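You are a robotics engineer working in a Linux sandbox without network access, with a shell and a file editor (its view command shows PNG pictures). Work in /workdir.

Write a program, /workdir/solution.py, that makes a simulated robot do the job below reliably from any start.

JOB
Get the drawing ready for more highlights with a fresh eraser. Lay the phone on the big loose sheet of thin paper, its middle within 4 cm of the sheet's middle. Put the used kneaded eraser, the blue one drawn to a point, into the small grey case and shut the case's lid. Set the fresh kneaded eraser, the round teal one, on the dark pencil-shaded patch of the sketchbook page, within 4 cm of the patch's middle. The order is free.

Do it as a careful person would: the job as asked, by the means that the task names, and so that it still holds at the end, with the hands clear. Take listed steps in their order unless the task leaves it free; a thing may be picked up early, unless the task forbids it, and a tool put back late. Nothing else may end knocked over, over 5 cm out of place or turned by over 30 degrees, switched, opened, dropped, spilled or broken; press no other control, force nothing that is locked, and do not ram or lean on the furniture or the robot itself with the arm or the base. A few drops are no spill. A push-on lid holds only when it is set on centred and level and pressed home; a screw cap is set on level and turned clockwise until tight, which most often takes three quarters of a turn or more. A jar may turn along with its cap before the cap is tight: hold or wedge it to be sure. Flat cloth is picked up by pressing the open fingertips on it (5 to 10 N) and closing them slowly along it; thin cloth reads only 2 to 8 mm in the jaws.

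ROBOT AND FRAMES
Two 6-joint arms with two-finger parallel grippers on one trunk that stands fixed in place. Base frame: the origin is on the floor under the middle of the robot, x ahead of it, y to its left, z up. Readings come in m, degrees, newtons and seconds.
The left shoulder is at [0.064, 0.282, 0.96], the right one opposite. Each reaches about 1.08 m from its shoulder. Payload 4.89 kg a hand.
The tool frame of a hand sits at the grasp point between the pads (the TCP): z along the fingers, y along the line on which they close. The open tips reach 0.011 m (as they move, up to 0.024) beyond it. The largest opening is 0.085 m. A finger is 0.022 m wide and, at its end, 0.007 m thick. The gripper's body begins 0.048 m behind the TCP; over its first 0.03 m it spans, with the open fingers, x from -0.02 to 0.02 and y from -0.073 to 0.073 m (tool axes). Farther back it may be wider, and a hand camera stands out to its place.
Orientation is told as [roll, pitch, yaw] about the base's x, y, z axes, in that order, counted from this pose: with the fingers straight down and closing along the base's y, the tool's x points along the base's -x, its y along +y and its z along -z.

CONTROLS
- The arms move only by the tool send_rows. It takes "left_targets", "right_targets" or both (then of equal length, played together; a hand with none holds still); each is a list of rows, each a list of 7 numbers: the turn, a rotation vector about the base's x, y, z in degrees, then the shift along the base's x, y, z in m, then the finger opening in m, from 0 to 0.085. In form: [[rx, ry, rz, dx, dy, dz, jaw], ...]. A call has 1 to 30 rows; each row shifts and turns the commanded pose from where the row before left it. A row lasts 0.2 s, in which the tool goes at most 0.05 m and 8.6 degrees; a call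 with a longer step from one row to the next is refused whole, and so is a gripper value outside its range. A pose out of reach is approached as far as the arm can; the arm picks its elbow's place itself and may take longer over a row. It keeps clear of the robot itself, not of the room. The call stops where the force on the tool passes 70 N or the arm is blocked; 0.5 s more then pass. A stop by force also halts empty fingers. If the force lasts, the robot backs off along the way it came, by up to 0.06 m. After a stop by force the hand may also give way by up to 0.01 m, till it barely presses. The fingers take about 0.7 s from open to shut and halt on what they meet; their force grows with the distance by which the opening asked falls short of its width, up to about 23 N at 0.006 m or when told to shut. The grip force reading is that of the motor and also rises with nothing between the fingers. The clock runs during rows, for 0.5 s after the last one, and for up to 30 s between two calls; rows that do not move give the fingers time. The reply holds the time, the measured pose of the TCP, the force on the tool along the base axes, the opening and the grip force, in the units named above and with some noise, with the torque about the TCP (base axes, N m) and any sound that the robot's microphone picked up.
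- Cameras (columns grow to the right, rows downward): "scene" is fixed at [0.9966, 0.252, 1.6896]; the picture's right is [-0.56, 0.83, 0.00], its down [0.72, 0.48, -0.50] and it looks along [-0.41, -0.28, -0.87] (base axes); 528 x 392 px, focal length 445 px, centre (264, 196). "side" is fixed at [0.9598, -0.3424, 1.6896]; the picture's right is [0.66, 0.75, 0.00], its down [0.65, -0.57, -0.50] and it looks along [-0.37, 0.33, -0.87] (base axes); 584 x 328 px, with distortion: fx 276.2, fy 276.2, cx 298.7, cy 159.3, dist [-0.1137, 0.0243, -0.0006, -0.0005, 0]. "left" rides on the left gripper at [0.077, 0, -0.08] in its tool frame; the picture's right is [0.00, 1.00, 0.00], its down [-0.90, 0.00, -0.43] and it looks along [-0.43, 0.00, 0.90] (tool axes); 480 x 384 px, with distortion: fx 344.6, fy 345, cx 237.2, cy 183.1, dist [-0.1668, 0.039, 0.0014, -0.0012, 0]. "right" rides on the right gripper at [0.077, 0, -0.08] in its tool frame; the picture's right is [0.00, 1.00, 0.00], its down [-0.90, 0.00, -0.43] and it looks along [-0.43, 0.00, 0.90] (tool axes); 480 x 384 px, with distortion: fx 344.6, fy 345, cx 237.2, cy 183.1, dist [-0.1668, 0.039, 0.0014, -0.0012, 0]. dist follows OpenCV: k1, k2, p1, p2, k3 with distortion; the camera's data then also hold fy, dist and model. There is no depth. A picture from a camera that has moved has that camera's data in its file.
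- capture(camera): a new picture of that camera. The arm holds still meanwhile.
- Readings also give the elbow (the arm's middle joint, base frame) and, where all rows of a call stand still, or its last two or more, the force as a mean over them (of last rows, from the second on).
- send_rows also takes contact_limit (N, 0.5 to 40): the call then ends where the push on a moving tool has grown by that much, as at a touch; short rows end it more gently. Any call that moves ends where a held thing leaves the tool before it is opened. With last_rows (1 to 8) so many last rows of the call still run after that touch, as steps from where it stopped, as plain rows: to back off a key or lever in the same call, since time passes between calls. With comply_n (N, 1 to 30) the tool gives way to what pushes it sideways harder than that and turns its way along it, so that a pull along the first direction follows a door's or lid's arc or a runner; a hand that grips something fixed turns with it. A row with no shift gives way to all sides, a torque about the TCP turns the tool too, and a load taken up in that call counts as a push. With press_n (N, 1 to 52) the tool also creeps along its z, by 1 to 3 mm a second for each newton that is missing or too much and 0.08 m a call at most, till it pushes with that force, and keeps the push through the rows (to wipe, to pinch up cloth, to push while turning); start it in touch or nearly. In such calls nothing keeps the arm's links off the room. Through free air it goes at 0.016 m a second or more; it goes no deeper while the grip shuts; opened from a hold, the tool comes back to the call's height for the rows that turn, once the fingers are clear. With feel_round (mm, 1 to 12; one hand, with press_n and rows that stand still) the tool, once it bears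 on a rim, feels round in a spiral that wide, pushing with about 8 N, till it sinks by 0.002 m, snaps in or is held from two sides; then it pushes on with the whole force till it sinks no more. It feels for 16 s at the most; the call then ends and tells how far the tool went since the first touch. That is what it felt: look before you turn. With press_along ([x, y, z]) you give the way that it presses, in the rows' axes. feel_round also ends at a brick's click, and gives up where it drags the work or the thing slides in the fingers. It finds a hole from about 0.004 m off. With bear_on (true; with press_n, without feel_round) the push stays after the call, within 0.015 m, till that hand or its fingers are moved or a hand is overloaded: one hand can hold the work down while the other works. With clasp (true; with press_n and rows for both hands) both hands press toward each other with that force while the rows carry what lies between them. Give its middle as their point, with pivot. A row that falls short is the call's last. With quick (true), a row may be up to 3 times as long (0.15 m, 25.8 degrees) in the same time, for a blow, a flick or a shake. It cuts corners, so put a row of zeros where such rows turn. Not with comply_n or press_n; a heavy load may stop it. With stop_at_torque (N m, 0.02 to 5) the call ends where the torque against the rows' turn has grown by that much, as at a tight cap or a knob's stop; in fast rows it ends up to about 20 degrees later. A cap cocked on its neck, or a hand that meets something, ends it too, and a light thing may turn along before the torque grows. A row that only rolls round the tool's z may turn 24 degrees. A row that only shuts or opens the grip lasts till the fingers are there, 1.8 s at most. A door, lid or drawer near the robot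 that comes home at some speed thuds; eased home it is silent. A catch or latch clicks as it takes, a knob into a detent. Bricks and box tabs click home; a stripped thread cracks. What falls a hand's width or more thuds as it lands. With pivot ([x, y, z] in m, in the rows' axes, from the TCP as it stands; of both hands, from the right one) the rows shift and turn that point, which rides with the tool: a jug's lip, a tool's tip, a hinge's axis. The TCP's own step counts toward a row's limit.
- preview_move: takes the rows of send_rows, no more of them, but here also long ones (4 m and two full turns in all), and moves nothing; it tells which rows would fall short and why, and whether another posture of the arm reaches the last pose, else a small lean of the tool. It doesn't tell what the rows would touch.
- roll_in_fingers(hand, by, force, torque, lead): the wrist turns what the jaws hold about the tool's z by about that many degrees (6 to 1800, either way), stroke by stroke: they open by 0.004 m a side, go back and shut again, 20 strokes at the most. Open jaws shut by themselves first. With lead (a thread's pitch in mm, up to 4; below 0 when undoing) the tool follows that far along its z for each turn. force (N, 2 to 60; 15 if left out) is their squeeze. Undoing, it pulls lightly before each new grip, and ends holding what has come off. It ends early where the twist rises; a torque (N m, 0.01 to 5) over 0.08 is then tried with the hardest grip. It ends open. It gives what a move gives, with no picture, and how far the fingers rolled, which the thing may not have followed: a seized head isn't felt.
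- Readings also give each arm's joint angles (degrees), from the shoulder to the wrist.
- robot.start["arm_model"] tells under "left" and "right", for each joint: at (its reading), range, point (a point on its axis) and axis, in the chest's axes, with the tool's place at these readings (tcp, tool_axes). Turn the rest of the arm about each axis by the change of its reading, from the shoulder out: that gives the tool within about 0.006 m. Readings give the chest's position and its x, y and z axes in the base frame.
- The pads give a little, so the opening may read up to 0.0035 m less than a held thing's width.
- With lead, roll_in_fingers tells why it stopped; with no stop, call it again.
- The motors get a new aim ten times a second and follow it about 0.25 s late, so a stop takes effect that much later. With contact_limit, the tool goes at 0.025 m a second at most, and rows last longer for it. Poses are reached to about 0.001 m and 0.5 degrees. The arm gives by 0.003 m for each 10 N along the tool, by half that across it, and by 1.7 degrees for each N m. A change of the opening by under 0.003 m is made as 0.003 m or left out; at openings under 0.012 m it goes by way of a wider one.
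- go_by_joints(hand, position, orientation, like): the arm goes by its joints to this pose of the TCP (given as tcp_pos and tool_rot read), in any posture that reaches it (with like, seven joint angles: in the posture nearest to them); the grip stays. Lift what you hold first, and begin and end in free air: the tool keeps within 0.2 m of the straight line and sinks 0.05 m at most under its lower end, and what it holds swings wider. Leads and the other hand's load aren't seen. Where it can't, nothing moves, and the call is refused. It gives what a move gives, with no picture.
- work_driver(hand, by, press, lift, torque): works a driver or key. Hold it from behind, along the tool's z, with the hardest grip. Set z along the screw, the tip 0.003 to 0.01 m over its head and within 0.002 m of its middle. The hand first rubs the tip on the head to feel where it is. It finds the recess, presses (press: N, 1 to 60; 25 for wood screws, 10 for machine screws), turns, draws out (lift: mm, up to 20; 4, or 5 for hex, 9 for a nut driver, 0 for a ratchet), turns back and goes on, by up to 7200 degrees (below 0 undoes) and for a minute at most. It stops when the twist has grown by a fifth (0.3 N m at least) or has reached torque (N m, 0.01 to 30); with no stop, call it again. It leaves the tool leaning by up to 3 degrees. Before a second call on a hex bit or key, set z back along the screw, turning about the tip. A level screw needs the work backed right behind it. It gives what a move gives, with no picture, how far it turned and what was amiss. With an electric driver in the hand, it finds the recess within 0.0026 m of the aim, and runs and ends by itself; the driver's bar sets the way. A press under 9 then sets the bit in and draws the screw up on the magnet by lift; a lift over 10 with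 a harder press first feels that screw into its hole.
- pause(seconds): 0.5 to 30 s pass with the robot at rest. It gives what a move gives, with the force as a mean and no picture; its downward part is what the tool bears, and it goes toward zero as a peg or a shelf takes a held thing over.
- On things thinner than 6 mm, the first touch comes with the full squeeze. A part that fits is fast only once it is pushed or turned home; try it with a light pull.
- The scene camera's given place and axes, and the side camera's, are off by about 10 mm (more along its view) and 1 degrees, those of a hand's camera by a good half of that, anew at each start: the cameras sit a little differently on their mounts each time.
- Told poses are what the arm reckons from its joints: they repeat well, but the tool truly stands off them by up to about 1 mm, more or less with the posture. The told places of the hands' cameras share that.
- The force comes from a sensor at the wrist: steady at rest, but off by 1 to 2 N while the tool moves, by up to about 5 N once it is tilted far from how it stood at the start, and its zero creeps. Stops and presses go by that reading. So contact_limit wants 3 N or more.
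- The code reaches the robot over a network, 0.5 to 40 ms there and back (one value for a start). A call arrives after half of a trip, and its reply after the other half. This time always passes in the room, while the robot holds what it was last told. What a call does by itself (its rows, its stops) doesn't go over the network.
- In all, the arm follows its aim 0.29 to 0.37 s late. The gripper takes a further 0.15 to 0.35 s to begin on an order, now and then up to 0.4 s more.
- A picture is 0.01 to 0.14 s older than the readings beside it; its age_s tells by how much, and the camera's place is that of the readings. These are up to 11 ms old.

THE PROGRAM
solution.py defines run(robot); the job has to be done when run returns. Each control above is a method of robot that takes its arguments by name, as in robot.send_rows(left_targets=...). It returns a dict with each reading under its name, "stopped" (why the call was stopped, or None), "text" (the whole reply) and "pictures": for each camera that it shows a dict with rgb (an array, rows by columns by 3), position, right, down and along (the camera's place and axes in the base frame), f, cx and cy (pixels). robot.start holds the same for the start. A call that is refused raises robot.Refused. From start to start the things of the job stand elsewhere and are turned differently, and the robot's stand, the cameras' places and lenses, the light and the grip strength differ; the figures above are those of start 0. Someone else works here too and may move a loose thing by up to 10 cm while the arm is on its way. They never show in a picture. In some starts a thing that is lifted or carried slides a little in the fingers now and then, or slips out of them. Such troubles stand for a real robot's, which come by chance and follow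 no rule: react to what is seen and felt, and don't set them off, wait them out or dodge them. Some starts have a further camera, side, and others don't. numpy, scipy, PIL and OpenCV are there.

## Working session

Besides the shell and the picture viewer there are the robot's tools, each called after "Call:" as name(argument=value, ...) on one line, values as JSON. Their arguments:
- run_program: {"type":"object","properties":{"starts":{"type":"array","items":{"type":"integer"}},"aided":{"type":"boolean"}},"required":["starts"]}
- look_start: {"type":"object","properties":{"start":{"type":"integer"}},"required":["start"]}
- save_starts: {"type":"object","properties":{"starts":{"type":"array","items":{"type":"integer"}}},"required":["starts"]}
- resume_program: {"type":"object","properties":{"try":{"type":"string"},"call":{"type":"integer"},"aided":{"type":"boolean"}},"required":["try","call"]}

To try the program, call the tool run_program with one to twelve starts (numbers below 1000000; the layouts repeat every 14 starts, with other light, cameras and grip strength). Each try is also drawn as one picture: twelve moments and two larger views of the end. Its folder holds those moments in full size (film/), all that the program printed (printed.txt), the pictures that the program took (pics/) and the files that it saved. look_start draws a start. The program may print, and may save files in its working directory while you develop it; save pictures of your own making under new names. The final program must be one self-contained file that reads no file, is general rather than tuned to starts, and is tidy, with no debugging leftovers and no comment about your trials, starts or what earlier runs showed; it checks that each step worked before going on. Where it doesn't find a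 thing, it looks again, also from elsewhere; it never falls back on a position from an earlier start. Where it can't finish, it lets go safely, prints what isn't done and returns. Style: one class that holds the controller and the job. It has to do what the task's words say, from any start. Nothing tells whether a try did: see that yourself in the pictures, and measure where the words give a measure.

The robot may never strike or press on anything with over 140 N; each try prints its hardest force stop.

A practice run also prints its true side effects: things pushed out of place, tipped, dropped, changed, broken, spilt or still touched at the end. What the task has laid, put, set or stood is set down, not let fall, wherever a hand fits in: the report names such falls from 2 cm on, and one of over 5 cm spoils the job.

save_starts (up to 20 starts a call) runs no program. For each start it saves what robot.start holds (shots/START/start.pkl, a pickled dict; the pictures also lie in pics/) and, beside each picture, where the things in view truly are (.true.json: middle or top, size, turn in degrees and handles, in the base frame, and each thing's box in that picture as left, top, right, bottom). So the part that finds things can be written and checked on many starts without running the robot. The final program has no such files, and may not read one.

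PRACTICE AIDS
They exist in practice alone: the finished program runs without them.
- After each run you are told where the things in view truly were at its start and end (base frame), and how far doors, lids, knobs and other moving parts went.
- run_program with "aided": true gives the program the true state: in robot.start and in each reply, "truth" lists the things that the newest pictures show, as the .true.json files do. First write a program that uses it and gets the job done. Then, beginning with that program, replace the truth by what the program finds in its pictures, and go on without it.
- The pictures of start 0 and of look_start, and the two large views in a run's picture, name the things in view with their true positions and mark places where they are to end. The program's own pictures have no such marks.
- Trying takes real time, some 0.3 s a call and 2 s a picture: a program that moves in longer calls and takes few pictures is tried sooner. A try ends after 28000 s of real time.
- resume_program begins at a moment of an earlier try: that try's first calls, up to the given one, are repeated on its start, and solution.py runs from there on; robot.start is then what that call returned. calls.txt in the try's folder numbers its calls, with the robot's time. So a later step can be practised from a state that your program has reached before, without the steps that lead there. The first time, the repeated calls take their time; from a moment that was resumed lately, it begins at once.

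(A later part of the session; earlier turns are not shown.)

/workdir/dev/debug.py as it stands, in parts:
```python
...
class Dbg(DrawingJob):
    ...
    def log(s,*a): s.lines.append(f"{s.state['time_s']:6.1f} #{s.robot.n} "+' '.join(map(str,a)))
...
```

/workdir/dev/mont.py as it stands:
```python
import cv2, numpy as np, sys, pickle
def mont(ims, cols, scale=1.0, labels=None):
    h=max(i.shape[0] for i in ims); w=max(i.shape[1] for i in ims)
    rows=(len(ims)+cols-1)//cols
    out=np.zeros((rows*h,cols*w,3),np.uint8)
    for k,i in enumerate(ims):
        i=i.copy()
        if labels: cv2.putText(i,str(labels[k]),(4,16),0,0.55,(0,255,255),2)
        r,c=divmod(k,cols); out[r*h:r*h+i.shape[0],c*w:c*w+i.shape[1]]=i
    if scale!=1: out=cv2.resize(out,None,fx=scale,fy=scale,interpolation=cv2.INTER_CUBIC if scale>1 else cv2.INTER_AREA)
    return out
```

Call:
run_program(starts=[200,201,202,203,204,205,206,207,208,209])

```text
start 200: the program ran to its end; ended at 186 s after 134 calls; force stops 0; side effects: none; picture: runs/017_start200/film.png
truly, at the start (base frame, m): mobile phone middle [0.649, -0.084, 0.771], turned -91.0 degrees; sketchbook middle [0.764, -0.101, 0.763], turned -91.0 degrees; pointed kneaded eraser middle [0.645, -0.216, 0.772]; eraser case middle [0.372, 0.009, 0.773], turned 24.0 degrees; eraser case lid middle [0.355, 0.047, 0.812], turned to 120.0 degrees (shut 0.0, open 120.0); round kneaded eraser middle [0.846, 0.178, 0.769]; plain ear cup middle [0.58, 0.199, 0.801], turned to 0.0 degrees (shut 0.0, open 95.0); headphones power key middle [0.652, 0.211, 0.831], slid to -0.0 (shut 0.0, open 0.001); folding headphones middle [0.618, 0.212, 0.784], turned -90.0 degrees; keyed ear cup middle [0.672, 0.22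, 0.8], turned to 0.0 degrees (shut 0.0, open 95.0); phone volume key middle [0.688, -0.124, 0.771], slid to -0.0 (shut 0.0, open 0.001); thin paper sheet middle [0.76, -0.045, 0.765], its own corners [[0.555, 0.108, 0.764], [0.535, -0.168, 0.765], [0.972, -0.199, 0.765], [0.964, 0.08, 0.765]], 100% lying open; clear wrapper middle [0.852, 0.183, 0.761], its own corners [[0.836, 0.202, 0.76], [0.827, 0.164, 0.76], [0.869, 0.165, 0.761], [0.874, 0.206, 0.762]], 100% lying open
truly, at the end (base frame, m): mobile phone middle [0.762, -0.045, 0.771], turned -91.0 degrees; sketchbook middle [0.764, -0.101, 0.763], turned -91.0 degrees; pointed kneaded eraser middle [0.373, 0.01, 0.769]; eraser case middle [0.372, 0.008, 0.773], turned 24.0 degrees; eraser case lid middle [0.373, 0.006, 0.787], turned to -0.0 degrees (shut 0.0, open 120.0); round kneaded eraser middle [0.65, -0.218, 0.774]; folding headphones middle [0.618, 0.212, 0.784], turned -90.0 degrees; plain ear cup middle [0.58, 0.199, 0.801], turned to 0.0 degrees (shut 0.0, open 95.0)
truly, parts that move: eraser case lid turns from 0 (shut) to 120 (open) degrees: 120 at the start, -0 to 120 on the way, -0 at the end; plain ear cup turns from 0 (shut) to 95 (open) degrees: 0 at the start, 0 to 0 on the way, 0 at the end; headphones power key slides from 0 (shut) to 1 (open) mm: -0 at the start, -0 to -0 on the way, -0 at the end; keyed ear cup turns from 0 (shut) to 95 (open) degrees: 0 at the start, 0 to 0 on the way, 0 at the end; phone volume key slides from 0 (shut) to 1 (open) mm: -0 at the start, -0 to -0 on the way, -0 at the end; phone power key slides from 0 (shut) to 1 (open) mm: -0 at the start, -0 to -0 on the way, -0 at the end
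All done.

start 201: the program ran to its end; ended at 182 s after 134 calls; force stops 0; side effects: none; picture: runs/017_start201/film.png
truly, at the start (base frame, m): mobile phone middle [0.649, -0.084, 0.771], turned -91.0 degrees; sketchbook middle [0.764, -0.101, 0.763], turned -91.0 degrees; pointed kneaded eraser middle [0.645, -0.216, 0.772]; eraser case middle [0.363, 0.15, 0.773], turned -10.0 degrees; eraser case lid middle [0.37, 0.191, 0.812], turned to 120.0 degrees (shut 0.0, open 120.0); round kneaded eraser middle [0.846, 0.178, 0.769]; headphones power key middle [0.652, 0.211, 0.831], slid to -0.0 (shut 0.0, open 0.001); keyed ear cup middle [0.672, 0.22, 0.8], turned to 0.0 degrees (shut 0.0, open 95.0); plain ear cup middle [0.58, 0.199, 0.801], turned to 0.0 degrees (shut 0.0, open 95.0); folding headphones middle [0.618, 0.212, 0.784], turned -90.0 degrees; white eraser chip middle [0.616, 0.152, 0.762], turned -90.0 degrees; clear wrapper middle [0.852, 0.183, 0.761], its own corners [[0.836, 0.202, 0.76], [0.827, 0.164, 0.76], [0.869, 0.165, 0.761], [0.874, 0.206, 0.762]], 100% lying open; thin paper sheet middle [0.76, -0.045, 0.765], its own corners [[0.555, 0.108, 0.764], [0.535, -0.168, 0.765], [0.972, -0.199, 0.765], [0.964, 0.08, 0.765]], 100% lying open; plain wooden pencil middle [0.889, 0.124, 0.763], turned 175.0 degrees
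truly, at the end (base frame, m): mobile phone middle [0.762, -0.045, 0.771], turned -91.0 degrees; sketchbook middle [0.764, -0.101, 0.763], turned -91.0 degrees; pointed kneaded eraser middle [0.364, 0.15, 0.769]; eraser case middle [0.363, 0.149, 0.773], turned -10.0 degrees; eraser case lid middle [0.363, 0.147, 0.787], turned to -0.0 degrees (shut 0.0, open 120.0); round kneaded eraser middle [0.651, -0.217, 0.775]; folding headphones middle [0.618, 0.212, 0.784], turned -90.0 degrees; plain ear cup middle [0.58, 0.199, 0.801], turned to 0.0 degrees (shut 0.0, open 95.0)
truly, parts that move: eraser case lid turns from 0 (shut) to 120 (open) degrees: 120 at the start, -0 to 120 on the way, -0 at the end; headphones power key slides from 0 (shut) to 1 (open) mm: -0 at the start, -0 to -0 on the way, -0 at the end; keyed ear cup turns from 0 (shut) to 95 (open) degrees: 0 at the start, 0 to 0 on the way, 0 at the end; plain ear cup turns from 0 (shut) to 95 (open) degrees: 0 at the start, 0 to 0 on the way, 0 at the end; phone volume key slides from 0 (shut) to 1 (open) mm: -0 at the start, -0 to -0 on the way, -0 at the end; phone power key slides from 0 (shut) to 1 (open) mm: -0 at the start, -0 to -0 on the way, -0 at the end
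All done.

start 202: the program ran to its end; ended at 182 s after 128 calls; force stops 0; side effects: none; picture: runs/017_start202/film.png
truly, at the start (base frame, m): mobile phone middle [0.683, -0.009, 0.771], turned 177.0 degrees; sketchbook middle [0.661, -0.123, 0.763], turned 177.0 degrees; pointed kneaded eraser middle [0.551, 0.0, 0.772]; eraser case middle [0.25, -0.072, 0.773], turned 43.0 degrees; eraser case lid middle [0.221, -0.041, 0.812], turned to 120.0 degrees (shut 0.0, open 120.0); round kneaded eraser middle [0.846, 0.179, 0.769]; headphones power key middle [0.652, 0.211, 0.831], slid to -0.0 (shut 0.0, open 0.001); plain ear cup middle [0.58, 0.199, 0.801], turned to 0.0 degrees (shut 0.0, open 95.0); keyed ear cup middle [0.672, 0.221, 0.8], turned to 0.0 degrees (shut 0.0, open 95.0); white eraser chip middle [0.616, 0.152, 0.762], turned -90.0 degrees; folding headphones middle [0.618, 0.212, 0.784], turned -90.0 degrees; sketchbook cover middle [0.628, -0.552, 0.755], turned to -2.0 degrees (shut 180.0, open 0.0); phone power key middle [0.643, -0.019, 0.771], slid to -0.0 (shut 0.0, open 0.001); phone volume key middle [0.642, -0.046, 0.771], slid to -0.0 (shut 0.0, open 0.001); thin paper sheet middle [0.717, -0.122, 0.765], its own corners [[0.879, 0.078, 0.764], [0.603, 0.108, 0.765], [0.555, -0.328, 0.765], [0.834, -0.33, 0.765]], 100% lying open; clear wrapper middle [0.852, 0.183, 0.761], its own corners [[0.836, 0.202, 0.76], [0.827, 0.164, 0.76], [0.869, 0.165, 0.761], [0.873, 0.206, 0.762]], 100% lying open
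truly, at the end (base frame, m): mobile phone middle [0.718, -0.123, 0.771], turned 177.0 degrees; sketchbook middle [0.661, -0.123, 0.763], turned 177.0 degrees; pointed kneaded eraser middle [0.251, -0.074, 0.769]; eraser case middle [0.25, -0.072, 0.773], turned 43.0 degrees; eraser case lid middle [0.252, -0.074, 0.787], turned to -0.0 degrees (shut 0.0, open 120.0); round kneaded eraser middle [0.552, -0.004, 0.775]; sketchbook cover middle [0.628, -0.552, 0.755], turned to -2.0 degrees (shut 180.0, open 0.0); folding headphones middle [0.618, 0.212, 0.784], turned -90.0 degrees; plain ear cup middle [0.58, 0.199, 0.801], turned to 0.0 degrees (shut 0.0, open 95.0)
truly, parts that move: eraser case lid turns from 0 (shut) to 120 (open) degrees: 120 at the start, -0 to 120 on the way, -0 at the end; headphones power key slides from 0 (shut) to 1 (open) mm: -0 at the start, -0 to -0 on the way, -0 at the end; plain ear cup turns from 0 (shut) to 95 (open) degrees: 0 at the start, 0 to 0 on the way, 0 at the end; keyed ear cup turns from 0 (shut) to 95 (open) degrees: 0 at the start, 0 to 0 on the way, 0 at the end; sketchbook cover turns from 180 (shut) to 0 (open) degrees: -2 at the start, -2 to -2 on the way, -2 at the end; phone power key slides from 0 (shut) to 1 (open) mm: -0 at the start, -0 to -0 on the way, -0 at the end; phone volume key slides from 0 (shut) to 1 (open) mm: -0 at the start, -0 to -0 on the way, -0 at the end
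All done.

start 203: the program ran to its end; ended at 201 s after 138 calls; force stops 0; side effects: none; picture: runs/017_start203/film.png
truly, at the start (base frame, m): mobile phone middle [0.699, -0.084, 0.771], turned -91.0 degrees; sketchbook middle [0.814, -0.101, 0.763], turned -91.0 degrees; pointed kneaded eraser middle [0.695, -0.216, 0.772]; eraser case middle [0.352, 0.109, 0.773], turned -159.0 degrees; eraser case lid middle [0.367, 0.07, 0.812], turned to 120.0 degrees (shut 0.0, open 120.0); round kneaded eraser middle [0.896, 0.178, 0.769]; plain ear cup middle [0.63, 0.199, 0.801], turned to 0.0 degrees (shut 0.0, open 95.0); phone power key middle [0.71, -0.123, 0.771], slid to -0.0 (shut 0.0, open 0.001); folding headphones middle [0.668, 0.212, 0.784], turned -90.0 degrees; phone volume key middle [0.738, -0.124, 0.771], slid to -0.0 (shut 0.0, open 0.001); keyed ear cup middle [0.722, 0.22, 0.8], turned to 0.0 degrees (shut 0.0, open 95.0); thin paper sheet middle [0.81, -0.045, 0.765], its own corners [[0.605, 0.108, 0.764], [0.585, -0.168, 0.765], [1.022, -0.199, 0.765], [1.014, 0.08, 0.765]], 100% lying open
truly, at the end (base frame, m): mobile phone middle [0.813, -0.045, 0.771], turned -91.0 degrees; sketchbook middle [0.814, -0.101, 0.763], turned -91.0 degrees; pointed kneaded eraser middle [0.353, 0.109, 0.77]; eraser case middle [0.352, 0.11, 0.773], turned -159.0 degrees; eraser case lid middle [0.351, 0.112, 0.787], turned to -0.0 degrees (shut 0.0, open 120.0); round kneaded eraser middle [0.703, -0.219, 0.775]
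truly, parts that move: eraser case lid turns from 0 (shut) to 120 (open) degrees: 120 at the start, -0 to 120 on the way, -0 at the end; plain ear cup turns from 0 (shut) to 95 (open) degrees: 0 at the start, 0 to 0 on the way, 0 at the end; phone power key slides from 0 (shut) to 1 (open) mm: -0 at the start, -0 to -0 on the way, -0 at the end; phone volume key slides from 0 (shut) to 1 (open) mm: -0 at the start, -0 to -0 on the way, -0 at the end; keyed ear cup turns from 0 (shut) to 95 (open) degrees: 0 at the start, 0 to 0 on the way, 0 at the end; headphones power key slides from 0 (shut) to 1 (open) mm: -0 at the start, -0 to -0 on the way, -0 at the end
All done.

start 204: the program ran to its end; ended at 195 s after 136 calls; force stops 0; side effects: none; picture: runs/017_start204/film.png
truly, at the start (base frame, m): mobile phone middle [0.699, -0.084, 0.771], turned -91.0 degrees; sketchbook middle [0.814, -0.101, 0.763], turned -91.0 degrees; pointed kneaded eraser middle [0.695, -0.216, 0.772]; eraser case middle [0.476, 0.096, 0.773], turned 177.0 degrees; eraser case lid middle [0.474, 0.054, 0.812], turned to 120.0 degrees (shut 0.0, open 120.0); round kneaded eraser middle [0.896, 0.178, 0.769]; headphones power key middle [0.702, 0.211, 0.831], slid to -0.0 (shut 0.0, open 0.001); keyed ear cup middle [0.722, 0.22, 0.8], turned to 0.0 degrees (shut 0.0, open 95.0); folding headphones middle [0.668, 0.212, 0.784], turned -90.0 degrees; plain ear cup middle [0.63, 0.199, 0.801], turned to 0.0 degrees (shut 0.0, open 95.0); clear wrapper middle [0.902, 0.183, 0.761], its own corners [[0.886, 0.202, 0.76], [0.877, 0.164, 0.76], [0.919, 0.165, 0.761], [0.924, 0.206, 0.762]], 100% lying open; phone power key middle [0.71, -0.123, 0.771],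 slid to -0.0 (shut 0.0, open 0.001); phone volume key middle [0.738, -0.124, 0.771], slid to -0.0 (shut 0.0, open 0.001); wooden tool tray middle [0.9, 0.53, 0.769], turned -90.0 degrees; thin blending stump middle [0.912, 0.53, 0.768], turned -90.0 degrees; white block eraser middle [0.875, 0.57, 0.77], turned -84.0 degrees
truly, at the end (base frame, m): mobile phone middle [0.812, -0.044, 0.771], turned -91.0 degrees; sketchbook middle [0.814, -0.101, 0.763], turned -91.0 degrees; pointed kneaded eraser middle [0.476, 0.096, 0.769]; eraser case middle [0.476, 0.097, 0.773], turned 177.0 degrees; eraser case lid middle [0.476, 0.099, 0.787], turned to -0.0 degrees (shut 0.0, open 120.0); round kneaded eraser middle [0.703, -0.219, 0.775]
truly, parts that move: eraser case lid turns from 0 (shut) to 120 (open) degrees: 120 at the start, -0 to 120 on the way, -0 at the end; headphones power key slides from 0 (shut) to 1 (open) mm: -0 at the start, -0 to -0 on the way, -0 at the end; keyed ear cup turns from 0 (shut) to 95 (open) degrees: 0 at the start, 0 to 0 on the way, 0 at the end; plain ear cup turns from 0 (shut) to 95 (open) degrees: 0 at the start, 0 to 0 on the way, 0 at the end; phone power key slides from 0 (shut) to 1 (open) mm: -0 at the start, -0 to -0 on the way, -0 at the end; phone volume key slides from 0 (shut) to 1 (open) mm: -0 at the start, -0 to -0 on the way, -0 at the end
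All done.

start 205: the program ran to its end; ended at 200 s after 135 calls; force stops 0; side effects: none; picture: runs/017_start205/film.png
truly, at the start (base frame, m): mobile phone middle [0.649, -0.034, 0.771], turned -91.0 degrees; sketchbook middle [0.764, -0.051, 0.763], turned -91.0 degrees; pointed kneaded eraser middle [0.645, -0.166, 0.772]; eraser case middle [0.281, -0.158, 0.773], turned 143.0 degrees; eraser case lid middle [0.256, -0.192, 0.812], turned to 120.0 degrees (shut 0.0, open 120.0); round kneaded eraser middle [0.846, 0.228, 0.769]; headphones power key middle [0.652, 0.261, 0.831], slid to -0.0 (shut 0.0, open 0.001); plain ear cup middle [0.58, 0.249, 0.801], turned to 0.0 degrees (shut 0.0, open 95.0); keyed ear cup middle [0.672, 0.27, 0.8], turned to 0.0 degrees (shut 0.0, open 95.0); white eraser chip middle [0.616, 0.202, 0.762], turned -90.0 degrees; folding headphones middle [0.618, 0.262, 0.784], turned -90.0 degrees; thin paper sheet middle [0.76, 0.005, 0.765], its own corners [[0.555, 0.158, 0.764], [0.535, -0.118, 0.765], [0.972, -0.149, 0.765], [0.964, 0.13, 0.765]], 100% lying open; phone power key middle [0.66, -0.073, 0.771], slid to -0.0 (shut 0.0, open 0.001); phone volume key middle [0.688, -0.074, 0.771], slid to -0.0 (shut 0.0, open 0.001); clear wrapper middle [0.852, 0.233, 0.761], its own corners [[0.836, 0.252, 0.76], [0.827, 0.214, 0.76], [0.869, 0.215, 0.761], [0.874, 0.256, 0.762]], 100% lying open; plain wooden pencil middle [0.889, 0.174, 0.763], turned 175.0 degrees
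truly, at the end (base frame, m): mobile phone middle [0.761, 0.005, 0.771], turned -91.0 degrees; sketchbook middle [0.764, -0.051, 0.763], turned -91.0 degrees; pointed kneaded eraser middle [0.282, -0.156, 0.769]; eraser case middle [0.282, -0.157, 0.773], turned 143.0 degrees; eraser case lid middle [0.283, -0.155, 0.787], turned to -0.0 degrees (shut 0.0, open 120.0); round kneaded eraser middle [0.651, -0.165, 0.775]; folding headphones middle [0.618, 0.262, 0.784], turned -90.0 degrees; plain ear cup middle [0.58, 0.249, 0.801], turned to 0.0 degrees (shut 0.0, open 95.0); keyed ear cup middle [0.672, 0.27, 0.8], turned to 0.0 degrees (shut 0.0, open 95.0)
truly, parts that move: eraser case lid turns from 0 (shut) to 120 (open) degrees: 120 at the start, -0 to 120 on the way, -0 at the end; headphones power key slides from 0 (shut) to 1 (open) mm: -0 at the start, -0 to -0 on the way, -0 at the end; plain ear cup turns from 0 (shut) to 95 (open) degrees: 0 at the start, 0 to 0 on the way, 0 at the end; keyed ear cup turns from 0 (shut) to 95 (open) degrees: 0 at the start, 0 to 0 on the way, 0 at the end; phone power key slides from 0 (shut) to 1 (open) mm: -0 at the start, -0 to -0 on the way, -0 at the end; phone volume key slides from 0 (shut) to 1 (open) mm: -0 at the start, -0 to -0 on the way, -0 at the end
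All done.

start 206: the program ran to its end; ended at 201 s after 136 calls; force stops 0; side effects: none; picture: runs/017_start206/film.png
truly, at the start (base frame, m): mobile phone middle [0.699, -0.084, 0.771], turned -91.0 degrees; sketchbook middle [0.814, -0.101, 0.763], turned -91.0 degrees; pointed kneaded eraser middle [0.695, -0.216, 0.772]; eraser case middle [0.456, 0.223, 0.773], turned -174.0 degrees; eraser case lid middle [0.461, 0.181, 0.812], turned to 120.0 degrees (shut 0.0, open 120.0); round kneaded eraser middle [0.896, 0.178, 0.769]; plain ear cup middle [0.63, 0.199, 0.801], turned to 0.0 degrees (shut 0.0, open 95.0); phone power key middle [0.71, -0.123, 0.771], slid to -0.0 (shut 0.0, open 0.001); phone volume key middle [0.738, -0.124, 0.771], slid to -0.0 (shut 0.0, open 0.001); folding headphones middle [0.668, 0.212, 0.784], turned -90.0 degrees; keyed ear cup middle [0.722, 0.22, 0.8], turned to 0.0 degrees (shut 0.0, open 95.0); thin paper sheet middle [0.81, -0.045, 0.765], its own corners [[0.605, 0.108, 0.764], [0.585, -0.168, 0.765], [1.022, -0.199, 0.765], [1.014, 0.08, 0.765]], 100% lying open
truly, at the end (base frame, m): mobile phone middle [0.813, -0.045, 0.771], turned -91.0 degrees; sketchbook middle [0.814, -0.101, 0.763], turned -91.0 degrees; pointed kneaded eraser middle [0.456, 0.222, 0.769]; eraser case middle [0.456, 0.223, 0.773], turned -174.0 degrees; eraser case lid middle [0.456, 0.226, 0.787], turned to -0.0 degrees (shut 0.0, open 120.0); round kneaded eraser middle [0.701, -0.219, 0.775]
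truly, parts that move: eraser case lid turns from 0 (shut) to 120 (open) degrees: 120 at the start, -0 to 120 on the way, -0 at the end; plain ear cup turns from 0 (shut) to 95 (open) degrees: 0 at the start, 0 to 0 on the way, 0 at the end; phone power key slides from 0 (shut) to 1 (open) mm: -0 at the start, -0 to -0 on the way, -0 at the end; phone volume key slides from 0 (shut) to 1 (open) mm: -0 at the start, -0 to -0 on the way, -0 at the end; keyed ear cup turns from 0 (shut) to 95 (open) degrees: 0 at the start, 0 to 0 on the way, 0 at the end; headphones power key slides from 0 (shut) to 1 (open) mm: -0 at the start, -0 to -0 on the way, -0 at the end
All done.

start 207: the program ran to its end; ended at 190 s after 134 calls; force stops 0; side effects: none; picture: runs/017_start207/film.png
truly, at the start (base frame, m): mobile phone middle [0.649, -0.084, 0.771], turned -91.0 degrees; sketchbook middle [0.764, -0.101, 0.763], turned -91.0 degrees; pointed kneaded eraser middle [0.645, -0.216, 0.772]; eraser case middle [0.296, -0.087, 0.773], turned -63.0 degrees; eraser case lid middle [0.333, -0.068, 0.812], turned to 120.0 degrees (shut 0.0, open 120.0); round kneaded eraser middle [0.846, 0.179, 0.769]; plain ear cup middle [0.58, 0.199, 0.801], turned to 0.0 degrees (shut 0.0, open 95.0); folding headphones middle [0.618, 0.212, 0.784], turned -90.0 degrees; keyed ear cup middle [0.672, 0.221, 0.8], turned to 0.0 degrees (shut 0.0, open 95.0); white eraser chip middle [0.616, 0.152, 0.762], turned -90.0 degrees; phone power key middle [0.66, -0.123, 0.771], slid to -0.0 (shut 0.0, open 0.001); phone volume key middle [0.688, -0.123, 0.771], slid to -0.0 (shut 0.0, open 0.001)
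truly, at the end (base frame, m): mobile phone middle [0.762, -0.045, 0.771], turned -91.0 degrees; sketchbook middle [0.764, -0.101, 0.763], turned -91.0 degrees; pointed kneaded eraser middle [0.297, -0.087, 0.77]; eraser case middle [0.296, -0.087, 0.773], turned -63.0 degrees; eraser case lid middle [0.293, -0.088, 0.787], turned to -0.0 degrees (shut 0.0, open 120.0); round kneaded eraser middle [0.651, -0.216, 0.774]; folding headphones middle [0.618, 0.212, 0.784], turned -90.0 degrees
truly, parts that move: eraser case lid turns from 0 (shut) to 120 (open) degrees: 120 at the start, -0 to 120 on the way, -0 at the end; plain ear cup turns from 0 (shut) to 95 (open) degrees: 0 at the start, 0 to 0 on the way, 0 at the end; keyed ear cup turns from 0 (shut) to 95 (open) degrees: 0 at the start, 0 to 0 on the way, 0 at the end; phone power key slides from 0 (shut) to 1 (open) mm: -0 at the start, -0 to -0 on the way, -0 at the end; phone volume key slides from 0 (shut) to 1 (open) mm: -0 at the start, -0 to -0 on the way, -0 at the end; headphones power key slides from 0 (shut) to 1 (open) mm: -0 at the start, -0 to -0 on the way, -0 at the end
All done.

start 208: the program ran to its end; ended at 196 s after 134 calls; force stops 0; side effects: none; picture: runs/017_start208/film.png
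truly, at the start (base frame, m): mobile phone middle [0.649, -0.084, 0.771], turned -91.0 degrees; sketchbook middle [0.764, -0.101, 0.763], turned -91.0 degrees; pointed kneaded eraser middle [0.645, -0.216, 0.772]; eraser case middle [0.418, 0.119, 0.773], turned 111.0 degrees; eraser case lid middle [0.379, 0.104, 0.812], turned to 120.0 degrees (shut 0.0, open 120.0); round kneaded eraser middle [0.846, 0.178, 0.769]; phone power key middle [0.66, -0.123, 0.771], slid to -0.0 (shut 0.0, open 0.001); phone volume key middle [0.688, -0.124, 0.771], slid to -0.0 (shut 0.0, open 0.001); plain ear cup middle [0.58, 0.199, 0.801], turned to 0.0 degrees (shut 0.0, open 95.0); thin paper sheet middle [0.76, -0.045, 0.765], its own corners [[0.555, 0.108, 0.764], [0.535, -0.168, 0.765], [0.972, -0.199, 0.765], [0.964, 0.08, 0.765]], 100% lying open; keyed ear cup middle [0.672, 0.22, 0.8], turned to 0.0 degrees (shut 0.0, open 95.0); folding headphones middle [0.618, 0.212, 0.784], turned -90.0 degrees; white eraser chip middle [0.616, 0.152, 0.762], turned -90.0 degrees; clear wrapper middle [0.852, 0.183, 0.761], its own corners [[0.836, 0.202, 0.76], [0.827, 0.164, 0.76], [0.869, 0.165, 0.761], [0.874, 0.206, 0.762]], 100% lying open
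truly, at the end (base frame, m): mobile phone middle [0.762, -0.046, 0.771], turned -91.0 degrees; sketchbook middle [0.764, -0.101, 0.763], turned -91.0 degrees; pointed kneaded eraser middle [0.417, 0.12, 0.769]; eraser case middle [0.418, 0.119, 0.773], turned 111.0 degrees; eraser case lid middle [0.421, 0.12, 0.787], turned to -0.0 degrees (shut 0.0, open 120.0); round kneaded eraser middle [0.651, -0.217, 0.775]; folding headphones middle [0.618, 0.212, 0.784], turned -90.0 degrees
truly, parts that move: eraser case lid turns from 0 (shut) to 120 (open) degrees: 120 at the start, -0 to 120 on the way, -0 at the end; phone power key slides from 0 (shut) to 1 (open) mm: -0 at the start, -0 to -0 on the way, -0 at the end; phone volume key slides from 0 (shut) to 1 (open) mm: -0 at the start, -0 to -0 on the way, -0 at the end; plain ear cup turns from 0 (shut) to 95 (open) degrees: 0 at the start, 0 to 0 on the way, 0 at the end; keyed ear cup turns from 0 (shut) to 95 (open) degrees: 0 at the start, 0 to 0 on the way, 0 at the end; headphones power key slides from 0 (shut) to 1 (open) mm: -0 at the start, -0 to -0 on the way, -0 at the end
All done.

start 209: the program ran to its end; ended at 177 s after 136 calls; force stops 0; side effects: none; picture: runs/017_start209/film.png
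truly, at the start (base frame, m): mobile phone middle [0.699, -0.134, 0.771], turned -91.0 degrees; sketchbook middle [0.814, -0.151, 0.763], turned -91.0 degrees; pointed kneaded eraser middle [0.695, -0.266, 0.772]; eraser case middle [0.429, -0.174, 0.773], turned -45.0 degrees; eraser case lid middle [0.459, -0.144, 0.812], turned to 120.0 degrees (shut 0.0, open 120.0); round kneaded eraser middle [0.896, 0.129, 0.769]; headphones power key middle [0.702, 0.161, 0.831], slid to -0.0 (shut 0.0, open 0.001); plain ear cup middle [0.63, 0.149, 0.801], turned to 0.0 degrees (shut 0.0, open 95.0); keyed ear cup middle [0.722, 0.171, 0.8], turned to 0.0 degrees (shut 0.0, open 95.0); folding headphones middle [0.668, 0.162, 0.784], turned -90.0 degrees; white eraser chip middle [0.666, 0.102, 0.762], turned -90.0 degrees; clear wrapper middle [0.902, 0.133, 0.761], its own corners [[0.886, 0.152, 0.76], [0.877, 0.114, 0.76], [0.919, 0.115, 0.761], [0.923, 0.156, 0.762]], 100% lying open; plain wooden pencil middle [0.939, 0.074, 0.763], turned 175.0 degrees; thin paper sheet middle [0.81, -0.095, 0.765], its own corners [[0.604, 0.059, 0.764], [0.585, -0.218, 0.765], [1.022, -0.249, 0.765], [1.014, 0.03, 0.765]], 100% lying open
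truly, at the end (base frame, m): mobile phone middle [0.811, -0.094, 0.771], turned -91.0 degrees; sketchbook middle [0.814, -0.151, 0.763], turned -91.0 degrees; pointed kneaded eraser middle [0.442, -0.177, 0.772]; eraser case middle [0.43, -0.174, 0.773], turned -45.0 degrees; eraser case lid middle [0.428, -0.176, 0.787], turned to -0.0 degrees (shut 0.0, open 120.0); round kneaded eraser middle [0.704, -0.27, 0.775]
truly, parts that move: eraser case lid turns from 0 (shut) to 120 (open) degrees: 120 at the start, -0 to 120 on the way, -0 at the end; headphones power key slides from 0 (shut) to 1 (open) mm: -0 at the start, -0 to -0 on the way, -0 at the end; plain ear cup turns from 0 (shut) to 95 (open) degrees: 0 at the start, 0 to 0 on the way, 0 at the end; keyed ear cup turns from 0 (shut) to 95 (open) degrees: 0 at the start, 0 to 0 on the way, 0 at the end; phone volume key slides from 0 (shut) to 1 (open) mm: -0 at the start, -0 to -0 on the way, -0 at the end; phone power key slides from 0 (shut) to 1 (open) mm: -0 at the start, -0 to -0 on the way, -0 at the end
Setback: the used eraser does not sit between the fingers
All done.
```

```bash
cd /workdir; sed -n '/== prepare/,/== lid_shut True/p' runs/017_start209/log.txt | grep -v preview | cut -c1-170; cat dev/ld.py
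```

```text
  32.4 #25 == prepare True
  38.6 #28 detect case r 1 [0.429 -0.173][315 120]   q [0.99 0.33 0.24]
  38.6 #28 == eraser_stowed False
  42.9 #31 detect used eraser r 1 [0.696 -0.265][112]  [26 46 24]0.06
  45.2 #34 unmoved used eraser True [0.0 0.1][45.0 23.5]
  48.7 #35 feel True tips 6.0 lean [0 -0] yaw -68 
  50.0 #37 unmoved used eraser True [0.4 -2.0][49.1 23.7]
  52.1 #38 grip 18.0 0.0189 1.2
  55.0 #39 grip 14.9 0.0152 0.0
  56.8 #40 grip 11.8 0.0104 7.9
  58.9 #42 held [-29.5 -4.7][32.2 5.6] F 0.2 
  58.9 #43 way twist 48 yaw 3 off [-1.9 -1.5]
  62.4 #45 unmoved case True q 0.85 d [0.4 0.3] [0.4 0.8]
  62.4 #45 TROUBLE stow_eraser RuntimeError('the used eraser does not sit between the fingers') 
  64.4 #47 grip 26.8 0.0274 0.0
  66.7 #50 detect case r 1 [0.430 -0.173][315 120]   q [0.98 0.37 0.19]
  66.7 #50 == eraser_stowed True
  68.2 #53 detect case r 1 [0.430 -0.173][315 120]   q [0.99 0.36 0.20]
  68.2 #53 == lid_shut False
  72.1 #56 feel False tips 62.0 lean [0 0] yaw 45 
  72.1 #57 unmoved case True q 1.00 d [-0.8 0.5] [-0.1 -0.5]
  77.4 #58 feel False tips 33.6 lean [0 -0] yaw 45 
  77.4 #59 HEARD heard: thud
  81.1 #59 feel True tips 28.6 lean [-0 -0] yaw 45 
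  82.8 #60 == shut_lid None
  84.6 #63 detect case r 1 [0.430 -0.173][315 2]   q [1.00 1.00 1.00]
  84.6 #63 == lid_shut True
import pickle,glob,numpy as np,cv2,sys
from core import *
from mont import mont
NAMES={'phone':'mobile phone','case':'eraser case','used eraser':'pointed kneaded eraser','fresh eraser':'round kneaded eraser'}
class R: start=pickle.load(open('/workdir/shots/0/start.pkl','rb')); Refused=KeyError
def load(run):
    d=pickle.load(open(glob.glob(f'/workdir/runs/{run}/views.pkl')[0],'rb')); j=DrawingJob(R)
    for k in ('mount','white','table','where','headphones'): setattr(j,k,d[k])
    V=d['views']
    for v in V: v['rgb']=v['jpg'].astype(np.float32)
    return j,V
def show(j,v,things=(),gain=1.3,blobs=False):
    im=np.clip(v['rgb'][...,::-1]*gain,0,255).astype(np.uint8).copy()
    for n,p in things:
        for px in j.silhouette(n,p,v)[1]: cv2.circle(im,tuple(int(round(x)) for x in px),0,(255,0,255),1)
    return im
if __name__=='__main__':
    j,V=load(sys.argv[1]); a,b=int(sys.argv[2]),int(sys.argv[3]); sc=float(sys.argv[4]) if len(sys.argv)>4 else 0.65
    W=[v for v in V if a<=v['n']<=b]
    cv2.imwrite('a.png',mont([show(j,v) for v in W],min(len(W),int(1560/480/sc)),sc,[f"{v['n']}{v['hand'][0]}" for v in W]))
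```

```bash
cd /workdir/dev; python3 ld.py 017_start209 31 53 0.9; sed -n 36,48p ../runs/017_start209/calls.txt | cut -c1-260
```

```text
36 50.0 s send_rows
37 50.0 s capture
38 52.1 s send_rows
39 55.0 s send_rows
40 56.8 s send_rows
41 58.9 s send_rows
42 58.9 s capture
43 58.9 s preview_move
44 62.4 s send_rows
45 62.4 s capture
46 62.5 s capture
47 64.4 s send_rows
48 64.4 s preview_move
```

View /workdir/dev/a.png

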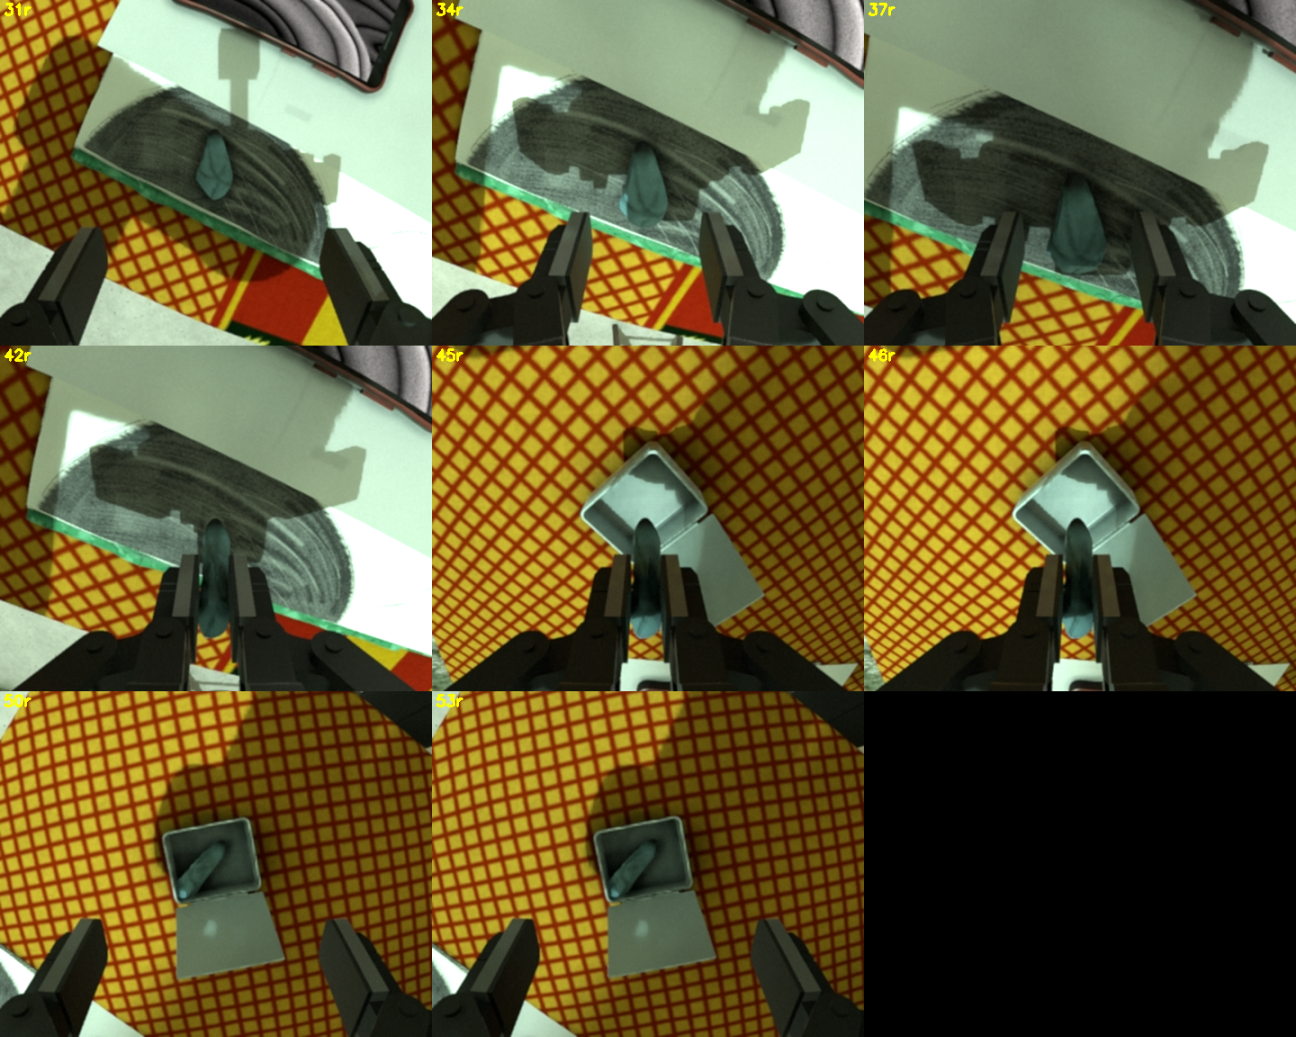

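```bash
cd /workdir; python3 - <<'EOF'
import glob,re
for f in sorted(glob.glob('runs/01[2-7]*/log.txt')):
    L=open(f).read().split('\n'); out=[]
    for i,l in enumerate(L):
        m=re.search(r'unmoved (used|fresh) eraser True (.*)',l)
        if m and ' grip ' in L[i+1]:
            s=m[1][0]+' '
            d=[x for x in L[:i] if f'detect {m[1]} eraser' in x][-1]
            s+=re.findall(r'\[\d+ \d+ \d+\]',d)[-1] if re.findall(r'\[\d+ \d+ \d+\]',d) else ''
            k=i+1
            while ' grip ' in L[k]:
                a=L[k].split(); s+=f" {a[3]}>{float(a[4])*1000:.1f}/{a[5]}"; k+=1
            if 'held [' in L[k]: s+=' F'+L[k].split(' F ')[1].split()[0]+' L'+re.search(r'held (.*) F',L[k])[1]
            if 'TROUBLE' in L[k]: s+=' TROUBLE'
            out.append(s)
    print(f.split('/')[1].replace('_start',':'),' | '.join(out))
EOF
```

```text
012:5 f [29 46 24] 40.4>40.4/0.6 37.4>36.8/1.0 34.4>34.0/1.5 F0.6 L[-12.1 -14.8][14.8 14.6]
012:9 f [30 46 24] 40.7>40.0/1.0 37.7>37.2/1.2 34.7>34.0/1.0 F1.0 L[-12.7 -14.1][15.2 14.3]
013:5 u [26 45 24] 21.3>21.6/0.6 18.3>17.2/2.8 F2.3 L[-25.8 -6.7][19.4 6.9] | f [42 41 29] 32.9>33.2/0.1 29.9>30.4/0.9 26.9>27.6/0.6 F0.4 L[-34.3 -14.4][17.0 11.3]
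013:9 u [26 45 24] 20.1>19.2/1.8 17.1>17.2/2.4 F1.8 L[-20.0 -6.8][26.9 6.3] | f [47 30 26] 23.4>24.4/2.1 | f [46 29 27] 23.3>24.4/1.8 20.3>20.4/0.0 17.3>18.0/1.6 F1.4 L[-14.4 -6.6][20.0 7.2]
014:0 u [26 45 24] 18.0>18.0/2.6 F1.6 L[-27.3 -7.1][19.7 7.2] | f [43 28 26] 27.0>27.3/0.0 23.9>24.4/0.0 20.8>21.6/3.0
014:13 u [26 46 24] 18.0>19.2/2.0 F0.1 L[-26.4 -7.2][22.4 7.3] | f [42 29 28] 27.0>25.7/1.5 23.9>24.7/1.9
014:2 u [26 46 24] 18.0>17.2/2.4 F1.9 L[-27.4 -7.0][21.1 6.7] | f [43 28 26] 27.0>27.7/0.0 23.9>22.4/2.9
014:21 u [25 44 23] 18.0>19.2/1.9 F1.1 L[-27.3 -7.5][19.0 7.3] | f [44 28 26] 27.0>27.6/0.5 23.9>24.4/2.2
014:6 u [26 45 25] 18.0>18.9/2.3 F1.1 L[-21.4 -7.8][27.2 6.6] | f [45 28 27] 27.0>27.6/0.3 23.9>24.5/2.5
014:9 u [26 45 25] 18.0>18.4/2.9 F2.2 L[-21.0 -6.8][30.1 6.7] | f [45 28 26] 27.0>27.6/0.3 23.9>24.4/0.0 20.8>20.4/3.3
015:101 u [26 45 25] 18.0>18.9/2.2 F1.4 L[-27.1 -7.5][20.6 7.9] | f [47 29 27] 27.0>27.6/0.4 23.9>24.3/2.0 20.8>21.6/3.9
015:102 u [27 47 25] 18.0>19.1/2.0 14.9>15.5/3.8 F2.9 L[-26.9 -6.2][21.5 7.2] | f [43 28 26] 27.0>27.7/0.4 23.9>24.4/2.3
015:103 u [27 46 26] 18.0>18.7/2.0 14.9>16.1/3.8 F2.1 L[-27.1 -5.9][21.8 6.7] | f [48 29 27] 27.0>27.6/0.1 23.9>24.4/2.2
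015:104 u [25 44 24] 18.0>17.1/3.1 F1.5 L[-21.8 -6.8][27.4 6.7] | f [44 29 26] 27.0>27.7/0.3 23.9>22.4/3.5
015:105 u [25 44 23] 18.0>17.3/2.9 F1.8 L[-25.4 -6.5][23.0 7.0] | f [45 29 26] 27.0>27.5/0.8 23.9>23.2/2.9
015:106 u [25 45 24] 18.0>17.2/3.0 F2.4 L[-26.6 -6.3][20.1 6.4] | f [44 29 27] 27.0>27.6/0.5 23.9>22.4/2.9
015:107 u [27 46 25] 18.0>17.3/2.5 F2.2 L[-22.4 -8.3][28.5 6.6] | f [44 28 26] 27.0>27.6/0.1 23.9>22.3/3.5
015:108 u [26 45 23] 18.0>18.7/2.5 TROUBLE | u [27 47 21] 18.0>17.9/0.1 14.9>15.6/3.6 F1.7 L[-27.1 -6.4][22.6 6.0] | f [44 28 26] 27.0>27.7/0.5 23.9>24.6/2.8
016:110 u [28 44 22] 18.0>16.7/3.1 F2.2 L[-26.6 -6.4][20.9 6.8] | f [43 28 26] 27.0>27.6/0.4 23.9>22.8/2.2
016:111 u [27 46 25] 18.0>18.4/0.1 14.9>14.8/0.2 11.8>13.0/3.9 F3.3 L[-27.6 -6.5][24.3 6.1] | f [44 29 27] 27.0>25.2/1.8 23.9>23.0/2.2
016:112 u [28 44 22] 18.0>17.3/2.8 F1.8 L[-27.1 -6.6][19.6 6.6] | f [43 29 26] 27.0>27.6/1.1 23.9>22.3/2.6
016:113 u [25 46 25] 18.0>18.7/1.7 14.9>15.6/3.7 F2.7 L[-27.4 -5.8][20.9 6.7] | f [45 29 27] 27.0>27.6/0.6 23.9>24.0/2.0 20.8>21.6/2.7
017:200 u [28 47 25] 18.0>18.4/2.1 F1.1 L[-26.8 -7.5][22.6 7.2] | f [43 28 27] 27.0>27.6/0.5 23.9>23.9/3.0
017:201 u [26 45 24] 18.0>18.9/2.1 F1.6 L[-28.4 -7.1][18.3 7.2] | f [47 29 27] 27.0>27.6/0.2 23.9>24.0/2.0 20.8>21.9/3.2
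017:202 u [26 45 24] 18.0>18.9/2.4 F0.4 L[-21.7 -7.1][29.0 6.9] | f [43 28 26] 27.0>27.6/0.5 23.9>24.1/2.6
017:203 u [27 45 25] 18.0>19.2/2.0 14.9>15.6/3.9 F2.8 L[-26.9 -6.1][22.4 6.4] | f [43 29 26] 27.0>27.6/0.5 23.9>24.4/1.4 20.8>22.0/3.3
017:204 u [25 45 24] 18.0>17.2/3.0 F2.2 L[-26.6 -6.6][22.5 7.1] | f [43 28 26] 27.0>27.5/0.2 23.9>23.1/3.1
017:205 u [25 46 24] 18.0>17.3/2.8 F2.3 L[-22.3 -6.4][28.9 7.7] | f [44 29 26] 27.0>27.6/0.3 23.9>22.3/3.4
017:206 u [28 45 25] 18.0>17.3/3.1 F1.4 L[-28.1 -6.8][20.4 6.6] | f [44 28 26] 27.0>27.5/0.6 23.9>22.3/2.9
017:207 u [26 46 25] 18.0>19.2/1.5 14.9>15.6/3.8 F3.0 L[-27.0 -5.9][21.6 6.9] | f [45 28 27] 27.0>27.6/0.6 23.9>24.5/2.3
017:208 u [25 45 24] 18.0>17.5/2.6 F1.7 L[-26.5 -7.0][21.6 6.8] | f [43 27 26] 27.0>27.6/1.0 23.9>23.6/3.1
017:209 u [26 46 24] 18.0>18.9/1.2 14.9>15.2/0.0 11.8>10.4/7.9 F0.2 L[-29.5 -4.7][32.2 5.6] | f [44 30 29] 27.0>27.8/0.3 23.9>24.4/2.8
```

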